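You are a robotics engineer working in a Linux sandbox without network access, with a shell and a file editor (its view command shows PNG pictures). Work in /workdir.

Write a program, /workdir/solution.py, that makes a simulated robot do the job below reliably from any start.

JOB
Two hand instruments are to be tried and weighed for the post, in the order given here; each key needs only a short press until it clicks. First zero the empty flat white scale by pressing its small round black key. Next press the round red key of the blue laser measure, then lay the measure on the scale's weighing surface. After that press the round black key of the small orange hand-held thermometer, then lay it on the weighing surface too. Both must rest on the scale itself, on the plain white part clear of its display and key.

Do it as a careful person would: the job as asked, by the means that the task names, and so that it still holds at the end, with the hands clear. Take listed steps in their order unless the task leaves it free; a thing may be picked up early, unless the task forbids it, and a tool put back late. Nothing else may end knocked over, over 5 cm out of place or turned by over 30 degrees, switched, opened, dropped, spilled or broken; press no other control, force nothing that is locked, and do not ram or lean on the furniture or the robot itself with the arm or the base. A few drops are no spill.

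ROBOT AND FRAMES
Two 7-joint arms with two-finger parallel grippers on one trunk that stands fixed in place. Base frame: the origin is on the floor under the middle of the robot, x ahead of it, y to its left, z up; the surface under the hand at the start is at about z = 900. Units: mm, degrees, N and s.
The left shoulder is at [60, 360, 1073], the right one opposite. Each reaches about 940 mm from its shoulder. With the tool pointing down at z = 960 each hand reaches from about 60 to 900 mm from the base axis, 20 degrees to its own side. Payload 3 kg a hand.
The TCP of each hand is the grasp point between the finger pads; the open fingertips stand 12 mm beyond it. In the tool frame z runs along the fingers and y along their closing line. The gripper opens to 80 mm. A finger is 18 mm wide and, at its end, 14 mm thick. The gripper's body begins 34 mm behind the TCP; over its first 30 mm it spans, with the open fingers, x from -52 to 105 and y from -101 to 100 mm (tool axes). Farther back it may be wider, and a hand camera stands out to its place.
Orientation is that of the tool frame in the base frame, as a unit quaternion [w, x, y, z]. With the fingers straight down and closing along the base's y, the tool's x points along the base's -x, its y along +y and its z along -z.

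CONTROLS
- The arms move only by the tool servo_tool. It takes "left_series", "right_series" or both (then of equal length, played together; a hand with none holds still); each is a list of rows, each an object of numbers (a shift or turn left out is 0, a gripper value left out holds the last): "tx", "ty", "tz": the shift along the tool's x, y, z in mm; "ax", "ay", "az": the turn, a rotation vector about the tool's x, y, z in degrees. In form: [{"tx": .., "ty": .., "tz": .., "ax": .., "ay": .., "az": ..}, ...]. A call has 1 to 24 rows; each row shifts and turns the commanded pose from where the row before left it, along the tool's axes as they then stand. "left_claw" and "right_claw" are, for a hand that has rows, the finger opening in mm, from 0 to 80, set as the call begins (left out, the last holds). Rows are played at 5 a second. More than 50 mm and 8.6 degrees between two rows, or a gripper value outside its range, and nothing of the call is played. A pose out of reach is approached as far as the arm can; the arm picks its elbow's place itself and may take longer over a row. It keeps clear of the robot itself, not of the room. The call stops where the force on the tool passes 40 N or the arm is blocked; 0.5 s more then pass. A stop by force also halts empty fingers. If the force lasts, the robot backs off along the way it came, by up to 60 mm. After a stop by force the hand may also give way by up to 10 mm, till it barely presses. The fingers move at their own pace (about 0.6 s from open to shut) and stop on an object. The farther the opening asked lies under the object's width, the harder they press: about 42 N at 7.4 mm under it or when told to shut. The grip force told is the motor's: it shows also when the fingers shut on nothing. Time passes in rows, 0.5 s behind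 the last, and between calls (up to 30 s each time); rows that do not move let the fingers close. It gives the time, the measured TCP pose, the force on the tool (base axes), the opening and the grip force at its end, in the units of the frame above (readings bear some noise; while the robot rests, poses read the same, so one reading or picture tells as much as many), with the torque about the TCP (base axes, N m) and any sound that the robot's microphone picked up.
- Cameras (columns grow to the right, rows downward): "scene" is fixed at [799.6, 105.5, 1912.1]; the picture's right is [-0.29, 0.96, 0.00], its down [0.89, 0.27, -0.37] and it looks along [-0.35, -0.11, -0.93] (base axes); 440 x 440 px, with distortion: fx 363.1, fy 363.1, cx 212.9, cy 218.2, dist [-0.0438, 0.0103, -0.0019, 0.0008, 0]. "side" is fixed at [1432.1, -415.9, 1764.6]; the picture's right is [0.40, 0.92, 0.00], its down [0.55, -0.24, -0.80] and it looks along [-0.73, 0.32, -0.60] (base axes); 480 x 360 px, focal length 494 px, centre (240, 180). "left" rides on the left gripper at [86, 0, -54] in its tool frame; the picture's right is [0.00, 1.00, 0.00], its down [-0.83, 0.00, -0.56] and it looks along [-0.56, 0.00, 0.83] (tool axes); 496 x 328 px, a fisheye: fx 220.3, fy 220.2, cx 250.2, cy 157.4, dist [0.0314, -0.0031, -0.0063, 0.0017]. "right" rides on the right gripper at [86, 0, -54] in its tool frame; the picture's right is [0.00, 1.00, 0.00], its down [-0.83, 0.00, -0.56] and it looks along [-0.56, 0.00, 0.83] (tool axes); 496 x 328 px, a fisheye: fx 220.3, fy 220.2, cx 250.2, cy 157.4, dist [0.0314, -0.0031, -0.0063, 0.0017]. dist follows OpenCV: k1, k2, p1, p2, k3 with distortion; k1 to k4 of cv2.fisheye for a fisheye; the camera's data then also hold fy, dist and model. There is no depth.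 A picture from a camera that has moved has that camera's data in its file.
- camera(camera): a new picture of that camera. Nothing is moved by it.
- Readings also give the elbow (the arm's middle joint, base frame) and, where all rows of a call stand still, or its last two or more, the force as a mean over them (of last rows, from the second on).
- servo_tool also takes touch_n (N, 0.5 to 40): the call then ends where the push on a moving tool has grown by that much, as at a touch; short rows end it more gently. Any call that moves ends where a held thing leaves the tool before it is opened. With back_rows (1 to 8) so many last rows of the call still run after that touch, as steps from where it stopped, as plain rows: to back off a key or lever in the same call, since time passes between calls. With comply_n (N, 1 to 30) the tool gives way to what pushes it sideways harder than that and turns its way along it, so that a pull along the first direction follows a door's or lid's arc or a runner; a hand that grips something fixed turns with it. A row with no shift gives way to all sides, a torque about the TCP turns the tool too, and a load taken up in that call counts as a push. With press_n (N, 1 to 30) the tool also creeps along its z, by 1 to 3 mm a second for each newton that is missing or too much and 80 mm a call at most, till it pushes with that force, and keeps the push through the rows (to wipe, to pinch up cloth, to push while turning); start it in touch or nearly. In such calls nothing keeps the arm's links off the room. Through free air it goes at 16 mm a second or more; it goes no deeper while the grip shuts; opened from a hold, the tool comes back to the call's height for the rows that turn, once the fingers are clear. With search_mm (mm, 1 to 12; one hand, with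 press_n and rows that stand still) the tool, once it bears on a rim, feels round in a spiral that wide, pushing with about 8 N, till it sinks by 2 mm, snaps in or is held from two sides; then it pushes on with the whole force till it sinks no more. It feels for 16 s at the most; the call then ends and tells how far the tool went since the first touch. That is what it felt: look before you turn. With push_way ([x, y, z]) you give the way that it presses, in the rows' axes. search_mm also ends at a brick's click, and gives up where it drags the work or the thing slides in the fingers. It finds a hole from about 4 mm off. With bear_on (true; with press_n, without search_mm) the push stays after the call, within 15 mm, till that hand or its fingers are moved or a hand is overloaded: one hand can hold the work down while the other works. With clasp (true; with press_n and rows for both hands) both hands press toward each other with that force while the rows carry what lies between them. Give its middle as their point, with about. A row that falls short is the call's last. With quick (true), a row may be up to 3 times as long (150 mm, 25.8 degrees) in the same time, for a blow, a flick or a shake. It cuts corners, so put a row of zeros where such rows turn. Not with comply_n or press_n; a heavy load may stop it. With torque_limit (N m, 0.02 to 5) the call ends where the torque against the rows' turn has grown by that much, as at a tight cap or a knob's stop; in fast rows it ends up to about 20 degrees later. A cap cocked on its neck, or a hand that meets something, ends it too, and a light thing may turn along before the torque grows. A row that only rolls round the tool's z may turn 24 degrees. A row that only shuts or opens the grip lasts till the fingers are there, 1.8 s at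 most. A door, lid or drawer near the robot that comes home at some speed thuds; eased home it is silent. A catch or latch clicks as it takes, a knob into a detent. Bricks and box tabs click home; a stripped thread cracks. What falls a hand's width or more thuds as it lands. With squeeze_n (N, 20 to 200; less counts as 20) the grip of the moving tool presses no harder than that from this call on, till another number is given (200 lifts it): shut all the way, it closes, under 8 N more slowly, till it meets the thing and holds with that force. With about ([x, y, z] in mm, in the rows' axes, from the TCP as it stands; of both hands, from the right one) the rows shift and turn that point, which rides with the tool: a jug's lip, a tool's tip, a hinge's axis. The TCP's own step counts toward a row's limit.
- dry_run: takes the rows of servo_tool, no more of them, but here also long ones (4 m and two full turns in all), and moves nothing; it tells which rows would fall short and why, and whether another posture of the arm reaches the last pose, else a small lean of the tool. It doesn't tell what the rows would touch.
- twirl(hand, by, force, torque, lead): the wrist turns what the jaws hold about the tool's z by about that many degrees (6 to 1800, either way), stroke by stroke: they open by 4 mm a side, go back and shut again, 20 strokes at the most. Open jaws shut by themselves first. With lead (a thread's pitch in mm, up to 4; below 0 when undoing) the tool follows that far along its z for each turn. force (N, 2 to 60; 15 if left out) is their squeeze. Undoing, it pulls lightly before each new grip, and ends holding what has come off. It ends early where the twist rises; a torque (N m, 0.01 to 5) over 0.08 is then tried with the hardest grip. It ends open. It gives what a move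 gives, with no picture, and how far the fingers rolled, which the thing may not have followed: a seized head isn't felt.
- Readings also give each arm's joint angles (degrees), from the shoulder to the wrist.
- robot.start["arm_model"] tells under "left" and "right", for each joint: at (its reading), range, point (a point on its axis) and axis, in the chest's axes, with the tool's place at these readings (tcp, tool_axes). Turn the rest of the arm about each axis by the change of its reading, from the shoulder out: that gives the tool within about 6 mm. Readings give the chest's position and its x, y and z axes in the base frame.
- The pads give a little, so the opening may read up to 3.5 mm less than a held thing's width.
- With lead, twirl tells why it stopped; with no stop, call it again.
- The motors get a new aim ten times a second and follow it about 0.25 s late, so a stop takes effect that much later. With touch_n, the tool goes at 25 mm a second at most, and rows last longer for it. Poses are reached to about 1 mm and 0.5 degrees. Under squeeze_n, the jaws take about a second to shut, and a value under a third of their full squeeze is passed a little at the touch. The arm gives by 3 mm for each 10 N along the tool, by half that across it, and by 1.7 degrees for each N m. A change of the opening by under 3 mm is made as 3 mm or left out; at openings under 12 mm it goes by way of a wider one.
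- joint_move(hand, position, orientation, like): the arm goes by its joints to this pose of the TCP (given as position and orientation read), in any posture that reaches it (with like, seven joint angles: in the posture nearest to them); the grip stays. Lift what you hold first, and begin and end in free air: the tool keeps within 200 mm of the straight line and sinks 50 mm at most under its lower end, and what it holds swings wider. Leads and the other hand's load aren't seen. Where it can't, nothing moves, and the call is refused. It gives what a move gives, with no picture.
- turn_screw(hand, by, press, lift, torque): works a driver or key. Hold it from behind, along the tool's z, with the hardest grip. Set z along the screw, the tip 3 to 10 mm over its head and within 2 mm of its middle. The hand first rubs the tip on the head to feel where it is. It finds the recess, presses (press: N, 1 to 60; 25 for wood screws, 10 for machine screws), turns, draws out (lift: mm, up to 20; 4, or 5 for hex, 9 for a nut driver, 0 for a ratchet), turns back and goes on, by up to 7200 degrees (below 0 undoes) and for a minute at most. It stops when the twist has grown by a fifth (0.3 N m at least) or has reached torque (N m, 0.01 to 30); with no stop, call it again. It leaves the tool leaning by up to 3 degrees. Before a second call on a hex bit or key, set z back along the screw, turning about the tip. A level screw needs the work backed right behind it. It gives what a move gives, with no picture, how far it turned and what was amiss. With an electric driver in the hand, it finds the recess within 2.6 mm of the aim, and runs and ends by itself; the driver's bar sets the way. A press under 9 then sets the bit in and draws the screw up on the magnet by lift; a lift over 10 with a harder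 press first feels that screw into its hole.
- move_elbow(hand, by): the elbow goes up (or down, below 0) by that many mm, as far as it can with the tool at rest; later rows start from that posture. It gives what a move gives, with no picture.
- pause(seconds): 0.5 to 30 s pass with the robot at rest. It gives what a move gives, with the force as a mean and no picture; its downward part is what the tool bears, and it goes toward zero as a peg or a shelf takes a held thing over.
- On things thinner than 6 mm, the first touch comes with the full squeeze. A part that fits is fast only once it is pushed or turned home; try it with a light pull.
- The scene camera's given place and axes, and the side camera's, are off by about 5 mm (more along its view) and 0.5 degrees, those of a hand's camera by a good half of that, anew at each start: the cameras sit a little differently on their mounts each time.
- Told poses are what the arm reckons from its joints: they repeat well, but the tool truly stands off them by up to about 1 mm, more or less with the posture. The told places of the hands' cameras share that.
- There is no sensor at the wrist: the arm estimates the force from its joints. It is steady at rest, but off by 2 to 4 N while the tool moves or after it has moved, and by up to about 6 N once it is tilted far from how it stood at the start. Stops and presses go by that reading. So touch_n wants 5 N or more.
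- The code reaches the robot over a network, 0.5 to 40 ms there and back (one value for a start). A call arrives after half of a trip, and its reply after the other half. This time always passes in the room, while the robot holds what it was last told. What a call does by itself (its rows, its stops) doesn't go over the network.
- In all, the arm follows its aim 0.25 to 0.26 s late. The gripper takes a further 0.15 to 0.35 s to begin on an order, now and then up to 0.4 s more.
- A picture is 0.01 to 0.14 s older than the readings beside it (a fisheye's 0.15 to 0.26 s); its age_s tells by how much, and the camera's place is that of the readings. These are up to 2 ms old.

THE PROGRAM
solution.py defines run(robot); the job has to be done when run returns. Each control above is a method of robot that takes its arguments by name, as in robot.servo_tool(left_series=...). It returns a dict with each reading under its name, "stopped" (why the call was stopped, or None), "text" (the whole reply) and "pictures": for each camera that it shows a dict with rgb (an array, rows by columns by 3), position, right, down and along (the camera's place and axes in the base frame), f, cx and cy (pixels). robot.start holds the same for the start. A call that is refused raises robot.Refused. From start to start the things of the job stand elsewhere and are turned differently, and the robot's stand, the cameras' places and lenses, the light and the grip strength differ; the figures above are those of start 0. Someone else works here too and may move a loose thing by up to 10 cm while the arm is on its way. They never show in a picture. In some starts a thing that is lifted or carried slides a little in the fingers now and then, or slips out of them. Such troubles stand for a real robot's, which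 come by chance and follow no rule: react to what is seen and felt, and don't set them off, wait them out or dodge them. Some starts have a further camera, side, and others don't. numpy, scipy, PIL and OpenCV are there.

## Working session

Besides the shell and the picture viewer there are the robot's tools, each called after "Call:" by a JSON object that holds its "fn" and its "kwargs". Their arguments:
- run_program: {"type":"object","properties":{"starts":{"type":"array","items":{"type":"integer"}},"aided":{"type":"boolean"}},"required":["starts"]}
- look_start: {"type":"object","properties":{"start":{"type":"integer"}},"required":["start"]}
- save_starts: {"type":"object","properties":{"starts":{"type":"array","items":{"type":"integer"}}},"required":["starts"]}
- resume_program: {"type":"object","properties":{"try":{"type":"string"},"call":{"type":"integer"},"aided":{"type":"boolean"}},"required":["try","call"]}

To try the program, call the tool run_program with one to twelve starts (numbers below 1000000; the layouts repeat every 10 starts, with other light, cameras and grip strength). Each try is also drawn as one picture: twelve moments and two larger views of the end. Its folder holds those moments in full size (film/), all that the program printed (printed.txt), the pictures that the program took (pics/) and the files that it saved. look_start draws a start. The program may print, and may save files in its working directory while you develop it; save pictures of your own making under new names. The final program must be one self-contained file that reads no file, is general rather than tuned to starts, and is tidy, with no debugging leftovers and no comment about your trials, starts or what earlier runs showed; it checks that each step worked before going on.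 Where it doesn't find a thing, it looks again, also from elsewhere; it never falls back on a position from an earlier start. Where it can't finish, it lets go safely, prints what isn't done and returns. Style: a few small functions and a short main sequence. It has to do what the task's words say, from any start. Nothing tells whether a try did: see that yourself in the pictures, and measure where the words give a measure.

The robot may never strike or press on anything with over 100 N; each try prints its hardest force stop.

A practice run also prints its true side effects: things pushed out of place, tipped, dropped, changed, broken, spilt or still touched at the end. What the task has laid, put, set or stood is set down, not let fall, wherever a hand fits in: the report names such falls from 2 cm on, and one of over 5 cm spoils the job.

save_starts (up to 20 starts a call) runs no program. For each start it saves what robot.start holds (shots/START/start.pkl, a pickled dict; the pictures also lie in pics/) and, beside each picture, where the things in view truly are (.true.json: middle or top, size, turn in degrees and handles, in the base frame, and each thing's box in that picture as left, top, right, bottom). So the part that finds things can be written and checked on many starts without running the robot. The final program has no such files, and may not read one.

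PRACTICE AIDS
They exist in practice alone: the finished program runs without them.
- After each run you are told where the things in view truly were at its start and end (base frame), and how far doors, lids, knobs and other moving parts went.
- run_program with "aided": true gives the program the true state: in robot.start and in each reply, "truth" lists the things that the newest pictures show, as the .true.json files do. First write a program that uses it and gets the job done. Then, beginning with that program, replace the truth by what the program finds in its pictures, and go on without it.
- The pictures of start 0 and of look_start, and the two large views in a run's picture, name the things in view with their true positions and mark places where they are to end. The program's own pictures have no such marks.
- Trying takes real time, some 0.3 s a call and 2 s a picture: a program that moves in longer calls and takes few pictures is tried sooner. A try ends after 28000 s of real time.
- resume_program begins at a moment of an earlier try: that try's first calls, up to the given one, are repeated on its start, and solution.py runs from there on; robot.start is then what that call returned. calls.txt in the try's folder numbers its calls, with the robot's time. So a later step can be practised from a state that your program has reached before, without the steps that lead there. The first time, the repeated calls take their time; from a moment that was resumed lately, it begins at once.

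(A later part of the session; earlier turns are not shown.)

```bash
cd /workdir && ls && cat geo.py && cat vis.py && cat t1.py
```

```text
aided1.py
calib.py
camerr.pkl
geo.py
mont.py
mont2.py
pics
pr.py
runs
shots
showlog.py
solution.py
start0
summ.py
t1.py
v
vis.py
import numpy as np, cv2, pickle, json, glob
def project(cam, P):
    d=np.asarray(P,float)-cam['position']
    x,y,z=d@cam['right'],d@cam['down'],d@cam['along']
    k=cam.get('dist',np.zeros(5)); 
    if cam.get('model')=='fisheye':
        r=np.hypot(x,y)+1e-9; t=np.arctan2(r,z)
        s=t*(1+k[0]*t**2+k[1]*t**4+k[2]*t**6+k[3]*t**8)/r
        u,v=x*s,y*s
    else:
        x,y=x/z,y/z; r2=x*x+y*y; s=1+k[0]*r2+k[1]*r2**2+k[4]*r2**3
        u=x*s+2*k[2]*x*y+k[3]*(r2+2*x*x); v=y*s+k[2]*(r2+2*y*y)+2*k[3]*x*y
    return np.stack([cam['cx']+cam['f']*u,cam['cy']+cam.get('fy',cam['f'])*v],-1)
def rect(cam,c,yaw,z,hx,hy,mm):
    a,b=np.meshgrid(np.arange(-hx,hx+1e-6,mm),np.arange(hy,-hy-1e-6,-mm))
    t=np.radians(yaw)
    P=np.stack([c[0]+a*np.cos(t)-b*np.sin(t),c[1]+a*np.sin(t)+b*np.cos(t),a*0+z],-1)
    uv=project(cam,P).astype(np.float32)
    return cv2.remap(cam['rgb'],uv[...,0],uv[...,1],cv2.INTER_CUBIC)
def shot(i):
    s=pickle.load(open(f'shots/{i}/start.pkl','rb')); th={}
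    for f in glob.glob(f'shots/{i}/pics/*.true.json'):
        for t in json.load(open(f))['things']: th[t['name']]=t
    return s,th
import numpy as np, cv2
from dataclasses import dataclass
from typing import Callable
from scipy.spatial.transform import Rotation
from scipy.optimize import least_squares
from geo import project

BENCH_Z=900.

@dataclass(frozen=True)
class Thing:
    name: str
    size: tuple
    face: tuple
    display: tuple
    key: tuple
    key_rise: float
    tint: Callable

SCALE=Thing('scale',(170,220,18),(0,0,168,218,20),(0,-86,60,24,0),(55,-86,18,18,9),3,lambda r,g,b:b)
LASER=Thing('laser measure',(50,115,29),(0,0,39,104,2),(0,28,36,22,0),(0,-12.5,18,18,9),5,lambda r,g,b:b-r)
THERMO=Thing('thermometer',(45,130,33),(0,0,34,118,2),(0,28,31,22,0),(0,-20,17,17,8.5),5,lambda r,g,b:np.minimum(r-1.2*g,1.5*(g-b)))

def tinted(pic,thing):
    return np.maximum(thing.tint(*pic['rgb'].astype(np.float32).transpose(2,0,1)),0)

def sample(image,pic,P):
    uv=project(pic,P).astype(np.float32)
    return cv2.remap(image,uv[...,0],uv[...,1],cv2.INTER_LINEAR)

def inside(shape,x,y):
    cx,cy,w,l,r=shape
    dx,dy=np.abs(x-cx)-w/2+r,np.abs(y-cy)-l/2+r
    return np.hypot(np.maximum(dx,0),np.maximum(dy,0))<=r

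def outline(shape,n=12):
    cx,cy,w,l,r=shape
    if 2*r>=w:
        a=np.arange(2*n)*np.pi/n
        N=np.c_[np.cos(a),np.sin(a)]
        return N*r+(cx,cy),N
    t=np.linspace(-.85,.85,n)
    P,N=[],[]
    for s in(-1,1):
        P+=[np.c_[t*0+s*w/2,t*(l/2-r)],np.c_[t*(w/2-r),t*0+s*l/2]]
        N+=[np.tile((s,0),(n,1)),np.tile((0,s),(n,1))]
    return np.vstack(P)+(cx,cy),np.vstack(N)

def candidates(pic,thing,z,centre=(680,0),half=(300,650),mm=3,n=4):
    x,y=np.meshgrid(np.arange(-half[0],half[0],mm)+centre[0],np.arange(-half[1],half[1],mm)+centre[1],indexing='ij')
    top=sample(tinted(pic,thing),pic,np.dstack([x,y,x*0+z]))
    r=int(np.hypot(*thing.size[:2])/2/mm)+3
    a,b=np.mgrid[-r:r+1,-r:r+1]*mm
    best=np.zeros(top.shape); ang=best.copy()
    for yaw in range(0,360,6):
        c,s=np.cos(np.radians(yaw)),np.sin(np.radians(yaw))
        u,v=c*a+s*b,c*b-s*a
        mask=inside((0,0,thing.face[2]+14,thing.face[3]+14,4),u,v)
        t=inside(thing.face,u,v)&~inside(thing.display,u,v)&~inside(thing.key,u,v)
        t=(t-t[mask].mean())*mask; t/=np.linalg.norm(t)
        m=mask/mask.sum()
        f=lambda i,k:cv2.filter2D(i,-1,k.astype(np.float32))
        var=np.maximum(f(top*top,m)-f(top,m)**2,0)+25
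        sc=f(top,t)/np.sqrt(var*mask.sum())
        ang[sc>best]=yaw; best=np.maximum(best,sc)
    out=[]
    for _ in range(n):
        i=np.unravel_index(best.argmax(),best.shape)
        out.append((best[i],np.array([x[i],y[i],z]),Rotation.from_euler('z',ang[i],degrees=True)))
        best[np.hypot(x-x[i],y-y[i])<25]=0
    return out

def fit(pic,thing,p,R,stiff=(0,0,.1,.3,.3,0),reaches=(8,5,3,2)):
    image=tinted(pic,thing)
    P,N,part=[],[],[]
    for k,(shape,sign,z) in enumerate(((thing.face,1,0),(thing.display,-1,0),(thing.key,-1,thing.key_rise*.6))):
        a,b=outline(shape)
        P.append(np.c_[a,np.full(len(a),z)]); N.append(np.c_[b*sign,np.zeros(len(a))]); part+=[k]*len(a)
    P,N,part=np.vstack(P),np.vstack(N),np.array(part)
    x=np.zeros(6)
    def pose(x): return p+x[:3],Rotation.from_rotvec(x[3:],degrees=True)*R
    def pix(x,Q):
        q,S=pose(x); return project(pic,Q@S.as_matrix().T+q)
    for reach in reaches:
        uv=pix(x,P)
        tang=pix(x,P+np.cross([0,0,1],N))-uv
        n=np.c_[tang[:,1],-tang[:,0]]; n/=np.linalg.norm(n,axis=1)[:,None]
        dn=((pix(x,P+N)-uv)*n).sum(1); n*=np.sign(dn)[:,None]; ppm=np.abs(dn)
        s=np.linspace(-1,1,41)*np.maximum(reach*ppm,2.5)[:,None]
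        def at(o):
            w=(uv[:,None]+n[:,None]*o[...,None]).astype(np.float32)
            return cv2.remap(image,w[...,0],w[...,1],cv2.INTER_LINEAR,borderMode=cv2.BORDER_REPLICATE)
        g=at(s-1)-at(s+1)
        j=(g*(1-.4*np.linspace(-1,1,41)**2)).argmax(1); I=np.arange(len(j))
        level=at(s-1)[I,j]
        ok=(g[I,j]>np.maximum(.1*level,6))&(j>0)&(j<40)
        target=uv+n*s[I,j][:,None]
        def res(x): return ((pix(x,P)-target)*n).sum(1)
        x=least_squares(lambda x:np.r_[res(x)[ok],x*(np.array(stiff)+.01)],x,loss='cauchy',f_scale=.7*reach/2,max_nfev=15).x
    good=ok&(np.abs(res(x))<np.maximum(1.,ppm*1.))
    return (*pose(x),[good[part==k].mean() for k in range(3)],res(x)/ppm,good,part,N)
from geo import *; from vis import *
import time
names={SCALE:'grout scale',LASER:'laser measure',THERMO:'infrared thermometer'}
np.set_printoptions(precision=2,suppress=True,linewidth=200)
for i in range(20):
    s,th=shot(i)
    for thing,cams in((SCALE,('right','left')),(LASER,('right',)),(THERMO,('left',))):
        T=th[names[thing]]; true=np.array([*T['centre'][:2],T['foot_top_z'][1]])
        for c in cams:
            pic=s['pictures'][c]; t0=time.time()
            C=candidates(pic,thing,900+thing.size[2]); t1=time.time()
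            F=[fit(pic,thing,p,R) for sc,p,R in C]
            k=int(np.argmax([np.mean(f[2]) for f in F])); p,R,q=F[k][:3]
            e=(R*Rotation.from_euler('z',-T['yaw'],degrees=True)).as_rotvec(degrees=True)
            print(i,thing.name[:5],c[0],k,np.array([c[0] for c in C]),p-true,e,np.array(q),np.array([np.mean(f[2]) for f in F]),round(t1-t0,2),round(time.time()-t1,2))
```

```bash
cd /workdir && cat aided1.py && cat calib.py && cat showlog.py && ls runs runs/003_start1 runs/004_start1
```

```text
import numpy as np, pickle, re
from scipy.spatial.transform import Rotation as Rot

def down(yaw):
    return Rot.from_euler('z', yaw, degrees=True) * Rot.from_quat([0,1,0,0])

class Bot:
    def __init__(s, robot):
        s.r=robot; s.last=robot.start; s.truth={}; s.log=[]; s.note(robot.start,'left')
    def note(s, rep, h, tag=''):
        s.last={**s.last, **rep}
        for x in rep.get('truth') or []: s.truth[x['name']]=x
        if 'time_s' in rep and not tag.startswith('look'):
            extra=[l for l in rep['text'].split('\n') if not re.match('left|right|chest|time',l)]
            print(rep['time_s'],tag,rep[h+'_position'],rep[h+'_ft_force'],rep[h+'_opening'],rep[h+'_gripper_force'],rep['stopped'],extra)
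        return rep
    def pose(s,h):
        w,x,y,z=s.last[h+'_orientation']
        return np.array(s.last[h+'_position']), Rot.from_quat([x,y,z,w])
    def move(s,h,p,R,step=45,claw=None,extra=(),tag='',**kw):
        p0,R0=s.pose(h); p=np.array(p,float)
        rv=(R0.inv()*R).as_rotvec(degrees=True)
        n=int(max(1,np.ceil(np.linalg.norm(p-p0)/step),np.ceil(np.linalg.norm(rv)/8)))
        n=min(n,24-len(extra))
        rows=[]
        for i in range(n):
            Ri=R0*Rot.from_rotvec(rv*i/n,degrees=True)
            rows.append(dict(zip(('tx','ty','tz','ax','ay','az'),map(float,[*Ri.inv().apply((p-p0)/n),*(rv/n)]))))
        rows+=list(extra)
        a={h+'_series':rows,**kw}
        if claw is not None: a[h+'_claw']=claw
        return s.note(s.r.servo_tool(**a),h,tag)
    def look(s,h,tag,name):
        rep=s.note(s.r.camera(camera=h),h,'look '+tag)
        s.log.append((tag,h,rep['pictures'][h],dict(s.truth),s.pose(h),s.last[h+'_opening']))
        t=s.truth[name]; k=s.truth[KEYS[name]]
        print('   look',tag,t['centre'],t['yaw'],t['tilt'],t['foot_top_z'],k['centre'])
        return t,np.array(k['handles'][0])
KEYS={'grout scale':'grout scale tare button','laser measure':'laser measure key','infrared thermometer':'thermometer key'}

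def press(b,h,name):
    for attempt in range(4):
        t=b.truth[name]; k=np.array(b.truth[KEYS[name]]['handles'][0])
        for height in (130,50):
            for _ in range(4):
                R=down(t['yaw']%180-90)
                b.move(h,k+[0,0,height],R,claw=0,tag='above'); t,k2=b.look(h,f'{name} key {height}',name)
                same=np.linalg.norm(k2-k)<2; k=k2
                if same: break
        b.move(h,k+[0,0,22],R,tag='near')
        rep=b.move(h,k+[0,0,2],R,step=1.2,touch_n=8,back_rows=2,extra=[{'tz':-10},{'tz':-10}],tag='press')
        if 'click' in rep['text']: return
        b.move(h,k+[0,0,100],R); b.look(h,name+' missed',name)

def carry(b,h,name,side,width):
  for attempt in range(4):
    t=b.truth[name]
    for _ in range(4):
        c=np.array(t['centre']); R=down(t['yaw']%180-90); top=t['foot_top_z'][1]
        b.move(h,[c[0],c[1],top+70],R,claw=width+18,tag='pregrip'); t,k=b.look(h,name+' pregrip',name)
        if np.linalg.norm(c-t['centre'])<2: break
    z=t['foot_top_z'][0]+18
    b.move(h,[c[0],c[1],top+18],R,tag='pregrip2')
    b.move(h,[c[0],c[1],z],R,step=4,touch_n=8,tag='down')
    b.move(h,[c[0],c[1],z],R,claw=0,extra=[{}]*4,tag='grip'); b.look(h,name+' gripped',name)
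    pan=np.array(b.truth['grout scale pan']['top'])+[0,side*42,0]
    lost=False
    for tag,p,S,step in (('lifted',[c[0],c[1],960],R,10),('beside',[pan[0],pan[1]+side*110,960],down(0),20),('over',[pan[0],pan[1],952],down(0),20)):
        b.move(h,p,S,step=step,tag=tag); b.look(h,name+' '+tag,name)
        if b.last[h+'_opening']<width-8: lost=True; break
    if not lost:
        b.move(h,[pan[0],pan[1],928],down(0),step=1.5,touch_n=6,tag='lower'); b.look(h,name+' down',name)
    p,R=b.pose(h)
    b.move(h,p,R,claw=width+10,extra=[{}]*4,tag='open')
    b.move(h,p+[0,0,50],R,step=15,tag='up')
    b.move(h,p+[-40,0,160],R,tag='up',claw=80); t,k=b.look(h,name+' left high',name)
    if not lost: break
  b.move(h,[560,side*300,1220],down(0),tag='away'); b.look(h,name+' parked',name)

def run(robot):
    b=Bot(robot)
    try:
        for h,side,n in (('right',-1,'laser measure'),('left',1,'infrared thermometer')):
            b.move(h,[560,side*300,1220],down(0),tag='park'); b.look(h,'survey',n)
        press(b,'right','grout scale')
        p,R=b.pose('right'); b.move('right',p+[0,0,100],R)
        press(b,'right','laser measure')
        carry(b,'right','laser measure',-1,50)
        press(b,'left','infrared thermometer')
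        carry(b,'left','infrared thermometer',1,45)
    finally:
        pickle.dump([(a,h,p,t,(q[0],q[1].as_matrix()),o) for a,h,p,t,q,o in b.log],open('log.pkl','wb'))
# bundle adjustment of the face models with one camera error per start and hand
from geo import *; import vis; from vis import *
from scipy.sparse import lil_matrix
import dataclasses
np.set_printoptions(precision=2,suppress=True,linewidth=200)
names={'grout scale':SCALE,'laser measure':LASER,'infrared thermometer':THERMO}
def edges(thing,n=12):
    P,N,part=[],[],[]
    for k,(shape,sign,z) in enumerate(((thing.face,1,0),(thing.display,-1,0),(thing.key,-1,thing.key_rise*.6))):
        a,b=outline(shape,n); P.append(np.c_[a,np.full(len(a),z)]); N.append(np.c_[b*sign,np.zeros(len(a))]); part+=[k]*len(a)
    return np.vstack(P),np.vstack(N),np.array(part)
obs=[]
for i in range(1,11):
    for tag,h,pic,t,q,o in pickle.load(open(f'runs/003_start{i}/log.pkl','rb')):
        for n,thing in names.items():
            if n=='grout scale':
                if not(tag.startswith(n) or 'left high' in tag or tag=='survey'): continue
            elif not (tag.startswith(n) and 'parked' not in tag): continue
            T=t[n]
            if T['tilt']>0: continue
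            p=np.array([*T['centre'][:2],T['foot_top_z'][1]]); R=Rotation.from_euler('z',T['yaw'],degrees=True)
            p2,R2,ql,*_=fit(pic,thing,p,R,stiff=(0,0,.05,1,1,0))
            image=tinted(pic,thing); P,N,part=edges(thing)
            uv=project(pic,R2.apply(P)+p2); tang=project(pic,R2.apply(P+np.cross([0,0,1],N))+p2)-uv
            nn=np.c_[tang[:,1],-tang[:,0]]; nn/=np.linalg.norm(nn,axis=1)[:,None]
            dn=((project(pic,R2.apply(P+N)+p2)-uv)*nn).sum(1); nn*=np.sign(dn)[:,None]; ppm=np.abs(dn)
            s=np.linspace(-1,1,61)*np.maximum(3*ppm,2.5)[:,None]
            def at(o):
                w=(uv[:,None]+nn[:,None]*o[...,None]).astype(np.float32); return cv2.remap(image,w[...,0],w[...,1],cv2.INTER_CUBIC)
            g=at(s-1)-at(s+1); j=g.argmax(1); I=np.arange(len(j))
            ok=(g[I,j]>10)&(j>0)&(j<60)&((uv[:,1]<208)|(o>30))&(uv[:,1]>4)&(uv[:,1]<295)
            if ok.sum()>20: obs.append(dict(cam=(i,h),n=n,pic={k:v for k,v in pic.items() if k!='rgb'},p=p,R=R,Rt=q[1],tg=uv+nn*s[I,j][:,None],nn=nn,ok=ok,tag=tag))
cams=sorted({o['cam'] for o in obs}); NM=list(names)
print(len(obs))
def model(n,m):
    t=names[n]; f,d,k=t.face,t.display,t.key
    return dataclasses.replace(t,face=(0,m[0],f[2]+m[1],f[3]+m[2],f[4]),display=(d[0],d[1]+m[3],d[2]+m[4],d[3]+m[5],0),key=(k[0]+m[6],k[1]+m[7],k[2]+m[8],k[2]+m[8],(k[2]+m[8])/2),key_rise=t.key_rise+m[9]/.6)
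def res(x):
    M={n:edges(model(n,x[11*a:11*a+11]))[0]+[0,0,x[11*a+10]] for a,n in enumerate(NM)}
    out=[]
    for k,o in enumerate(obs):
        c=x[33+6*cams.index(o['cam']):][:6]; e=x[33+6*len(cams)+4*k:][:4]
        pic=dict(o['pic']); D=Rotation.from_rotvec(o['Rt']@c[3:],degrees=True).as_matrix()
        pic['position']=pic['position']+o['Rt']@c[:3]
        for a in('right','down','along'): pic[a]=D@pic[a]
        W=(Rotation.from_euler('z',e[3],degrees=True)*o['R']).apply(M[o['n']])+o['p']+e[:3]
        out.append(np.r_[((project(pic,W)-o['tg'])*o['nn']).sum(1)[o['ok']],e*2])
    return np.concatenate(out+[x[:33]*.05])
nx=33+6*len(cams)+4*len(obs); r0=res(np.zeros(nx)); S=lil_matrix((len(r0),nx),dtype=int); r=0
for k,o in enumerate(obs):
    m=o['ok'].sum()+4; a=NM.index(o['n']); c=33+6*cams.index(o['cam']); e=33+6*len(cams)+4*k
    S[r:r+m,11*a:11*a+11]=1; S[r:r+m,c:c+6]=1; S[r:r+m,e:e+4]=1; r+=m
S[r:,:33]=np.eye(33,dtype=int)
sol=least_squares(res,np.zeros(nx),jac_sparsity=S,loss='soft_l1',f_scale=.5,max_nfev=40,x_scale='jac')
x=sol.x; print('median px',np.median(np.abs(sol.fun)))
for a,n in enumerate(NM):
    t=model(n,x[11*a:11*a+11]); print(n,np.array(t.face),np.array(t.display),np.array(t.key),'keyz',round(t.key_rise*.6,2),'dz',round(x[11*a+10],2))
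C=x[33:33+6*len(cams)].reshape(-1,6)
for c,v in zip(cams,C): print(c,v)
print(C.mean(0),C.std(0)); print(x[33+6*len(cams):].reshape(-1,4).std(0))
pickle.dump(dict(zip(cams,C)),open('camerr.pkl','wb'))
import pickle,sys,cv2,numpy as np
L=pickle.load(open(sys.argv[1],'rb'))
ims=[]
for tag,h,p,t,q in L:
    im=p['rgb'][:,:,::-1].copy(); cv2.putText(im,tag,(5,15),0,0.5,(0,255,0),1); ims.append(im)
    k=[n for n in ('laser measure','infrared thermometer') if n in t]
    print(tag,[(t[n]['centre'],t[n]['yaw']) for n in k])
while len(ims)%4: ims.append(ims[0]*0)
rows=[np.hstack(ims[i:i+4]) for i in range(0,len(ims),4)]
cv2.imwrite('v/log1.png',np.vstack(rows[:3])); cv2.imwrite('v/log2.png',np.vstack(rows[3:]))
runs:
002_start0
003_start1
003_start10
003_start2
003_start3
003_start4
003_start5
003_start6
003_start7
003_start8
003_start9
004_start1

runs/003_start1:
calls.txt
film
film.png
log.pkl
pics
printed.txt
solution.py

runs/004_start1:
calls.txt
film
film.png
log.pkl
pics
printed.txt
solution.py
```

```bash
cd /workdir && cat runs/004_start1/printed.txt | cut -c1-220 | tail -20 && python -c "
import pickle,cv2,numpy as np
L=pickle.load(open('runs/004_start1/log.pkl','rb'))
ims=[]
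for e in L:
    print(e[0])
    if e[0].startswith('after') or 'key 50' in e[0]:
        im=e[2]['rgb'][:,:,::-1].copy(); cv2.putText(im,e[0],(5,15),0,0.5,(0,255,0),1); ims.append(im)
cv2.imwrite('v/after.png',np.hstack(ims[-3:]))
"
```

```text
1.1 !park [559.3, 300.8, 1220.5] [-0.5, -0.1, -1.5] 79.9 0.2 ["left joints allow a turn about the tool's z of: [220.0, -110.0]"]
22.6 !yaw90 [666.1, 0.9, 1049.5] [-1.5, -1.6, -0.4] 0.0 27.9 ["right joints allow a turn about the tool's z of: [180.0, -170.0]"]
31.1 !push [666.2, -83.1, 923.4] [-1.8, -5.5, 2.8] 0.0 27.9 ["right joints allow a turn about the tool's z of: [190.0, -170.0]"]
{'name': 'grout scale', 'centre': [660.0, 10.0, 909.0], 'size': [170.0, 220.0, 18.0], 'yaw': -90.0, 'tilt': 0, 'foot_top_z': [900.0, 918.0]}
34.4 !far [779.5, -450.2, 1061.9] [-1.0, 0.8, 0.4] 0.0 28.2 ["right joints allow a turn about the tool's z of: [270.0, -80.0]"]
36.1 !too far [835.1, -450.1, 1061.0] [0.1, 0.0, 0.9] 0.0 27.9 ["right joints allow a turn about the tool's z of: [260.0, -70.0]"]
39.0 !back [600.9, -450.0, 1060.0] [-1.4, 0.3, 0.0] 0.0 28.6 ["right joints allow a turn about the tool's z of: [220.0, -100.0]"]
44.3 !-55 [558.7, -120.0, 1059.0] [-0.7, -0.8, 0.8] 0.0 27.9 ["right joints allow a turn about the tool's z of: [30.0, -290.0]"]
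laser measure key 130
laser measure key 50
after 0
laser measure key 130
laser measure key 50
after 1
pushed
```

View /workdir/start0/pics/000_scene.png

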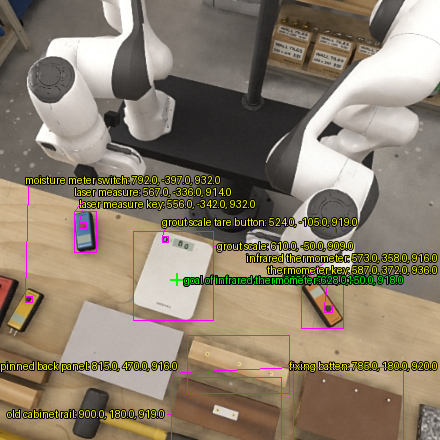

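View /workdir/v/after.png

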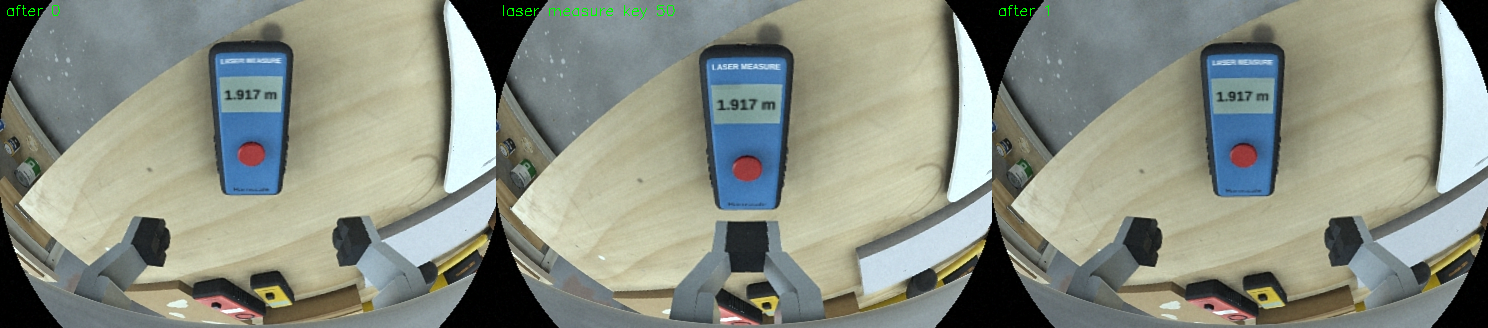

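```bash
cd /workdir && cat runs/004_start1/solution.py | tail -40; cat runs/004_start1/printed.txt | cut -c1-260
```

```text
        c=np.array(t['centre']); R=down(t['yaw']%180-90); top=t['foot_top_z'][1]
        b.move(h,[c[0],c[1],top+70],R,claw=width+18,tag='pregrip'); t,k=b.look(h,name+' pregrip',name)
        if np.linalg.norm(c-t['centre'])<2: break
    z=t['foot_top_z'][0]+18
    b.move(h,[c[0],c[1],top+18],R,tag='pregrip2')
    b.move(h,[c[0],c[1],z],R,step=4,touch_n=8,tag='down')
    b.move(h,[c[0],c[1],z],R,claw=0,extra=[{}]*4,tag='grip'); b.look(h,name+' gripped',name)
    pan=np.array(b.truth['grout scale pan']['top'])+[0,side*42,0]
    lost=False
    for tag,p,S,step in (('lifted',[c[0],c[1],960],R,10),('beside',[pan[0],pan[1]+side*110,960],down(0),20),('over',[pan[0],pan[1],952],down(0),20)):
        b.move(h,p,S,step=step,tag=tag); b.look(h,name+' '+tag,name)
        if b.last[h+'_opening']<width-8: lost=True; break
    if not lost:
        b.move(h,[pan[0],pan[1],928],down(0),step=1.5,touch_n=6,tag='lower'); b.look(h,name+' down',name)
    p,R=b.pose(h)
    b.move(h,p,R,claw=width+10,extra=[{}]*4,tag='open')
    b.move(h,p+[0,0,50],R,step=15,tag='up')
    b.move(h,p+[-40,0,160],R,tag='up',claw=80); t,k=b.look(h,name+' left high',name)
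    if not lost: break
  b.move(h,[560,side*300,1220],down(0),tag='away'); b.look(h,name+' parked',name)


def run(robot):
    b=Bot(robot)
    try:
        b.move('left',[560,300,1220],down(0),tag='!park')
        for n in range(2):
            press(b,'right','laser measure')
            p,R=b.pose('right'); b.move('right',p+[0,0,40],R,claw=80); b.look('right','after %d'%n,'laser measure')
        b.move('right',[666,0,1050],down(90),claw=0,tag='!yaw90')
        b.move('right',[666,-105,1000],down(90))
        b.move('right',[666,-105,922],down(90),step=10)
        b.move('right',[666,-82,922],down(90),step=1,touch_n=14,tag='!push')
        b.move('right',[666,-115,1050],down(90)); b.look('right','pushed','grout scale'); print(b.truth['grout scale'])
        b.move('right',[780,-450,1060],down(135),tag='!far')
        b.move('right',[1000,-450,1060],down(135),tag='!too far')
        b.move('right',[600,-450,1060],down(100),tag='!back')
        b.move('right',[560,-120,1060],down(-55),tag='!-55')
    finally:
        pickle.dump([(a,h,p,t,(q[0],q[1].as_matrix()),o) for a,h,p,t,q,o in b.log],open('log.pkl','wb'))
1.1 !park [559.3, 300.8, 1220.5] [-0.5, -0.1, -1.5] 79.9 0.2 ["left joints allow a turn about the tool's z of: [220.0, -110.0]"]
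22.6 !yaw90 [666.1, 0.9, 1049.5] [-1.5, -1.6, -0.4] 0.0 27.9 ["right joints allow a turn about the tool's z of: [180.0, -170.0]"]
31.1 !push [666.2, -83.1, 923.4] [-1.8, -5.5, 2.8] 0.0 27.9 ["right joints allow a turn about the tool's z of: [190.0, -170.0]"]
{'name': 'grout scale', 'centre': [660.0, 10.0, 909.0], 'size': [170.0, 220.0, 18.0], 'yaw': -90.0, 'tilt': 0, 'foot_top_z': [900.0, 918.0]}
34.4 !far [779.5, -450.2, 1061.9] [-1.0, 0.8, 0.4] 0.0 28.2 ["right joints allow a turn about the tool's z of: [270.0, -80.0]"]
36.1 !too far [835.1, -450.1, 1061.0] [0.1, 0.0, 0.9] 0.0 27.9 ["right joints allow a turn about the tool's z of: [260.0, -70.0]"]
39.0 !back [600.9, -450.0, 1060.0] [-1.4, 0.3, 0.0] 0.0 28.6 ["right joints allow a turn about the tool's z of: [220.0, -100.0]"]
44.3 !-55 [558.7, -120.0, 1059.0] [-0.7, -0.8, 0.8] 0.0 27.9 ["right joints allow a turn about the tool's z of: [30.0, -290.0]"]
```

```bash
cd /workdir && cat > core.py <<'EOF'
"""Zero the scale, then try the laser measure and the thermometer and lay each on the scale.

Things are found in the hand cameras by the outlines of their face, display and key.
A thing's frame has its origin in the middle of its top face, x across it, y along it
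and z up. Poses are 4x4 matrices; units are mm, degrees and N.
"""
from dataclasses import dataclass
from typing import Callable

import cv2
import numpy as np
from numpy.linalg import inv, norm
from scipy.optimize import least_squares
from scipy.spatial.transform import Rotation


@dataclass(frozen=True)
class Thing:
    """Outlines are rounded rectangles: (middle x, middle y, width, length, corner radius)."""
    name: str
    size: tuple
    face: tuple
    display: tuple
    key: tuple
    key_rise: float
    tint: Callable      # of red, green and blue: high on the face, low around it


SCALE = Thing("scale", (170, 220, 18), (0, 0, 170, 219.4, 20), (0, -86, 60, 24, 0),
              (55, -86, 18, 18, 9), 3, lambda r, g, b: b)
LASER = Thing("laser measure", (50, 115, 29), (0, 0, 39, 106.8, 2), (0, 27.9, 36, 22, 0),
              (0, -12.3, 19, 19, 9.5), 5, lambda r, g, b: b - r)
THERMOMETER = Thing("thermometer", (45, 130, 33), (0, 0, 34.4, 120.4, 2), (0, 28.6, 32.5, 22.9, 0),
                    (0, -20.4, 16, 16, 8), 5, lambda r, g, b: np.minimum(r - 1.2 * g, 1.5 * (g - b)))

# The instruments lie crosswise on the plain part of the scale, at these y of its frame.
SLOT_Y = {LASER: 56, THERMOMETER: -22.5}
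SLOT_TOLERANCE = 5

BENCH_Z = 900
TRAVEL_Z = 1010         # above it the fingers are clear of all that lies on the bench
VIEWPOINTS = ((560, 300, 1220), (470, 260, 1260), (560, 480, 1220), (700, 300, 1220))
FAR, NEAR = 120, 42     # heights over a thing from which the hand takes aim
GRIP_DEPTH = 10
CARRY_GAP = 14          # between a carried instrument and the top of the scale
KEY_TOUCH = 9.3         # height of the TCP over a key's resting top as a press ends
GOOD_FIT = 0.7


class Failure(Exception):
    """A step cannot be finished."""


# ---------------------------------------------------------------- geometry

def pose(shift=(0, 0, 0), turn=(0, 0, 0)):
    """The pose given by a shift and a rotation vector."""
    matrix = np.eye(4)
    matrix[:3, :3] = Rotation.from_rotvec(turn, degrees=True).as_matrix()
    matrix[:3, 3] = shift
    return matrix


DOWNWARD = pose(turn=(0, 180, 0))


def transform(frame, points):
    return np.asarray(points, float) @ frame[:3, :3].T + frame[:3, 3]


def rotation_vector(frame):
    return Rotation.from_matrix(frame[:3, :3]).as_rotvec(degrees=True)


def raised(frame, height):
    return pose((0, 0, height)) @ frame


def levelled(frame):
    """The same pose lying flat."""
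    return pose(frame[:3, 3], (0, 0, np.degrees(np.arctan2(frame[1, 0], frame[0, 0]))))


def apart(a, b, length=60):
    """The largest distance between matching points of two poses, out to a length from them."""
    points = np.vstack([np.eye(3), -np.eye(3)])[[0, 1, 3, 4]] * length
    return norm(transform(a, points) - transform(b, points), axis=1).max()


def inside(shape, x, y):
    cx, cy, width, length, radius = shape
    dx, dy = abs(x - cx) - width / 2 + radius, abs(y - cy) - length / 2 + radius
    return np.hypot(np.maximum(dx, 0), np.maximum(dy, 0)) <= radius


def outline(shape):
    """Points on a rounded rectangle or a circle, and their outward normals."""
    cx, cy, width, length, radius = shape
    if 2 * radius >= width:
        angles = np.radians(np.arange(0, 360, 10))
        normals = np.c_[np.cos(angles), np.sin(angles), 0 * angles]
        return radius * normals + (cx, cy, 0), normals
    normals = np.repeat([(1, 0, 0), (0, 1, 0), (-1, 0, 0), (0, -1, 0)], 12, axis=0)
    along = np.cross((0, 0, 1), normals) * np.tile(np.linspace(-0.85, 0.85, 12), 4)[:, None]
    half = np.array([width / 2, length / 2, 0])
    return normals * half + along * (half - radius) + (cx, cy, 0), normals


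# ------------------------------------------------------------------ vision

class View:
    """A fisheye picture, with the boxes (pose of the middle, size) that block its sight."""

    def __init__(self, picture, depth_error, blocks):
        self.camera, self.blocks = picture, blocks
        self.axes = np.array([picture["right"], picture["down"], picture["along"]], float)
        self.eye = picture["position"] + depth_error * self.axes[2]

    def tinted(self, thing):
        return np.maximum(thing.tint(*self.camera["rgb"].astype(np.float32).transpose(2, 0, 1)), 0)

    def project(self, points):
        rays = (points - self.eye) @ self.axes.T
        off_axis = norm(rays[..., :2], axis=-1, keepdims=True) + 1e-9
        angle = np.arctan2(off_axis, rays[..., 2:])
        radius = angle * np.polyval([*self.camera["dist"][3::-1], 1], angle ** 2)
        focal, centre = (self.camera["f"], self.camera["fy"]), (self.camera["cx"], self.camera["cy"])
        return rays[..., :2] / off_axis * radius * focal + centre

    def shows(self, points):
        """Which of the points are in the picture and not behind a block."""
        pixels = self.project(points)
        shown = ((pixels > 4) & (pixels < np.subtract(self.camera["rgb"].shape[1::-1], 5))).all(1)
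        shown &= norm(pixels - (self.camera["cx"], self.camera["cy"]), axis=1) < 240
        for middle, size in self.blocks:
            start, ends = transform(inv(middle), self.eye), transform(inv(middle), points)
            crossings = (np.outer((-0.5, 0.5), size)[:, None] - start) / (ends - start + 1e-9)
            shown &= crossings.min(0).max(1).clip(0) > crossings.max(0).min(1).clip(None, 1)
        return shown


def sample(image, pixels):
    return cv2.remap(image, pixels.astype(np.float32), None, cv2.INTER_LINEAR)


def rough_poses(view, thing, top_z, mm=3):
    """The poses at which a top view of the level top_z looks most like the thing."""
    x, y = np.mgrid[330:1000:mm, -680:680:mm]
    top = sample(view.tinted(thing), view.project(np.dstack([x, y, np.full(x.shape, top_z)])))
    reach = int(norm(thing.size[:2]) / 2 / mm) + 3
    a, b = np.mgrid[-reach:reach + 1, -reach:reach + 1] * mm
    best, best_yaw = np.zeros(top.shape), np.zeros(top.shape)
    for yaw in range(0, 360, 6):
        cos, sin = np.cos(np.radians(yaw)), np.sin(np.radians(yaw))
        u, v = cos * a + sin * b, cos * b - sin * a
        window = inside((0, 0, thing.face[2] + 14, thing.face[3] + 14, 4), u, v)
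        face = inside(thing.face, u, v) & ~inside(thing.display, u, v) & ~inside(thing.key, u, v)
        pattern, mean = (face - face[window].mean()) * window, window / window.sum()
        variance = (cv2.filter2D(top * top, -1, mean) - cv2.filter2D(top, -1, mean) ** 2).clip(0)
        score = cv2.filter2D(top, -1, pattern / norm(pattern)) / np.sqrt((variance + 25) * window.sum())
        best_yaw[score > best] = yaw
        best = np.maximum(best, score)
    for _ in range(4):
        peak = np.unravel_index(best.argmax(), best.shape)
        best[np.hypot(x - x[peak], y - y[peak]) < 20] = 0
        for flip in (0, 180):
            yield pose((x[peak], y[peak], top_z), (0, 0, best_yaw[peak] + flip))


def edge_model(thing, eye):
    """Edge points of a thing as seen from eye, and their normals from the face outward."""
    (face, face_out), (display, display_out), (key, key_out) = map(outline, (thing.face, thing.display, thing.key))
    key[:, 2] = thing.key_rise * (((eye - key) * key_out).sum(1) < 0)
    return np.vstack([face, display, key]), np.vstack([face_out, -display_out, -key_out])


def match_edges(view, image, frame, points, normals, reach):
    """Seek the edge within reach of each point: its pixel, its normal, and whether there is one."""
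    pixels, outside, ahead = (view.project(transform(frame, points + step))
                              for step in (0, normals, np.cross((0, 0, 1), normals)))
    across = (ahead - pixels)[:, ::-1] * (1, -1)
    across /= norm(across, axis=1, keepdims=True)
    per_mm = ((outside - pixels) * across).sum(1, keepdims=True)
    across *= np.sign(per_mm)
    steps = np.linspace(-1, 1, 41)
    line = pixels[:, None] + across[:, None] * (steps * np.maximum(reach * abs(per_mm), 2.5))[..., None]
    bright = sample(image, line - across[:, None])
    drop = bright - sample(image, line + across[:, None])
    at = np.arange(len(points)), (drop * (1 - 0.4 * steps ** 2)).argmax(1)
    found = (drop[at] > np.maximum(0.1 * bright[at], 6)) & (abs(steps[at[1]]) < 1)
    return line[at], across, found, np.maximum(abs(per_mm[:, 0]), 1)


def fit(view, thing, frame):
    """Refine a pose on the picture's edges; give it with the share of the edges that agree."""
    image = view.tinted(thing)
    points, normals = edge_model(thing, transform(inv(frame), view.eye))
    for reach in (8, 8, 5, 3, 2):
        shown = view.shows(transform(frame, points))
        if shown.mean() < 0.4:
            return frame, 0
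        edges, across, found, slack = match_edges(view, image, frame, points, normals, reach)

        def misses(change):
            moved = frame @ pose(change[:3], change[3:])
            return ((view.project(transform(moved, points)) - edges) * across).sum(1)

        def residuals(change):
            lean = np.degrees((frame @ pose(turn=change[3:]))[2, :2])
            return np.r_[misses(change)[shown & found], 0.2 * lean, 0.05 * change]

        change = least_squares(residuals, np.zeros(6), loss="cauchy", f_scale=0.35 * reach, max_nfev=15).x
        agree = found & (abs(misses(change)) < slack)
        frame = frame @ pose(change[:3], change[3:])
    return frame, agree[shown].mean()


def detect(view, thing, expected=None):
    """The pose of a thing in a view, or None. It is sought first where it is expected."""
    frame, quality = (None, 0) if expected is None else fit(view, thing, expected)
    for support in (0, SCALE.size[2]):
        if quality < GOOD_FIT:
            guesses = rough_poses(view, thing, BENCH_Z + support + thing.size[2])
            frame, quality = max((fit(view, thing, guess) for guess in guesses), key=lambda result: result[1])
    return frame if quality >= GOOD_FIT else None


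def hand_blocks(tool, opening):
    blocks = [((0, 0, -48), (50, 210, 34))]
    for side in (-1, 1):
        blocks += [((0, side * (opening / 2 + 8), -2), (21, 19, 31)),
                   ((0, side * (opening / 2 + 22), -18), (26, 46, 30))]
    return [(tool @ pose(middle), size) for middle, size in blocks]
EOF
cat > t2.py <<'EOF'
import pickle, numpy as np, cv2
from core import *
L=pickle.load(open('runs/003_start3/log.pkl','rb'))
ims=[]
for tag,h,pic,t,q,o in L:
    if not any(k in tag for k in ('scale key 50','measure pregrip','measure over','thermometer over','thermometer left high','survey')): continue
    T=np.eye(4); T[:3,3]=q[0]; T[:3,:3]=q[1]
    v=View(pic,0,hand_blocks(T,o))
    uu,vv=np.meshgrid(np.arange(0,496,1.),np.arange(0,328,1.))
    xy=cv2.fisheye.undistortPoints(np.dstack([uu,vv]).reshape(-1,1,2),np.array([[pic['f'],0,pic['cx']],[0,pic['fy'],pic['cy']],[0,0,1]]),np.array(pic['dist'][:4],float)).reshape(-1,2)
    d=np.c_[xy,np.ones(len(xy))]; d/=norm(d,axis=1,keepdims=True)
    s=v.shows(v.eye+400*d@v.axes).reshape(328,496)
    im=pic['rgb'][:,:,::-1].copy(); e=cv2.morphologyEx(s.astype(np.uint8),cv2.MORPH_GRADIENT,np.ones((2,2)))>0
    im[e]=(0,0,255); cv2.putText(im,tag,(5,15),0,.5,(0,255,0)); ims.append(im)
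ims=ims[1:7]
cv2.imwrite('v/mask.png',np.vstack([np.hstack(ims[:3]),np.hstack(ims[3:6])]))
print({k:(v if k!='rgb' else v.shape) for k,v in pic.items()})
EOF
python t2.py
```

```text
{'position': array([ 473.2,  299.1, 1274.1]), 'right': array([-0.0037,  1.    , -0.0013]), 'down': array([0.8258, 0.0037, 0.564 ]), 'along': array([ 0.564 ,  0.001 , -0.8258]), 'f': 220.3, 'cx': 250.2, 'cy': 157.4, 'fy': 220.2, 'dist': array([ 0.0314, -0.0031, -0.0063,  0.0017]), 'model': 'fisheye', 'age_s': 0.179, 'rgb': (328, 496, 3)}
```

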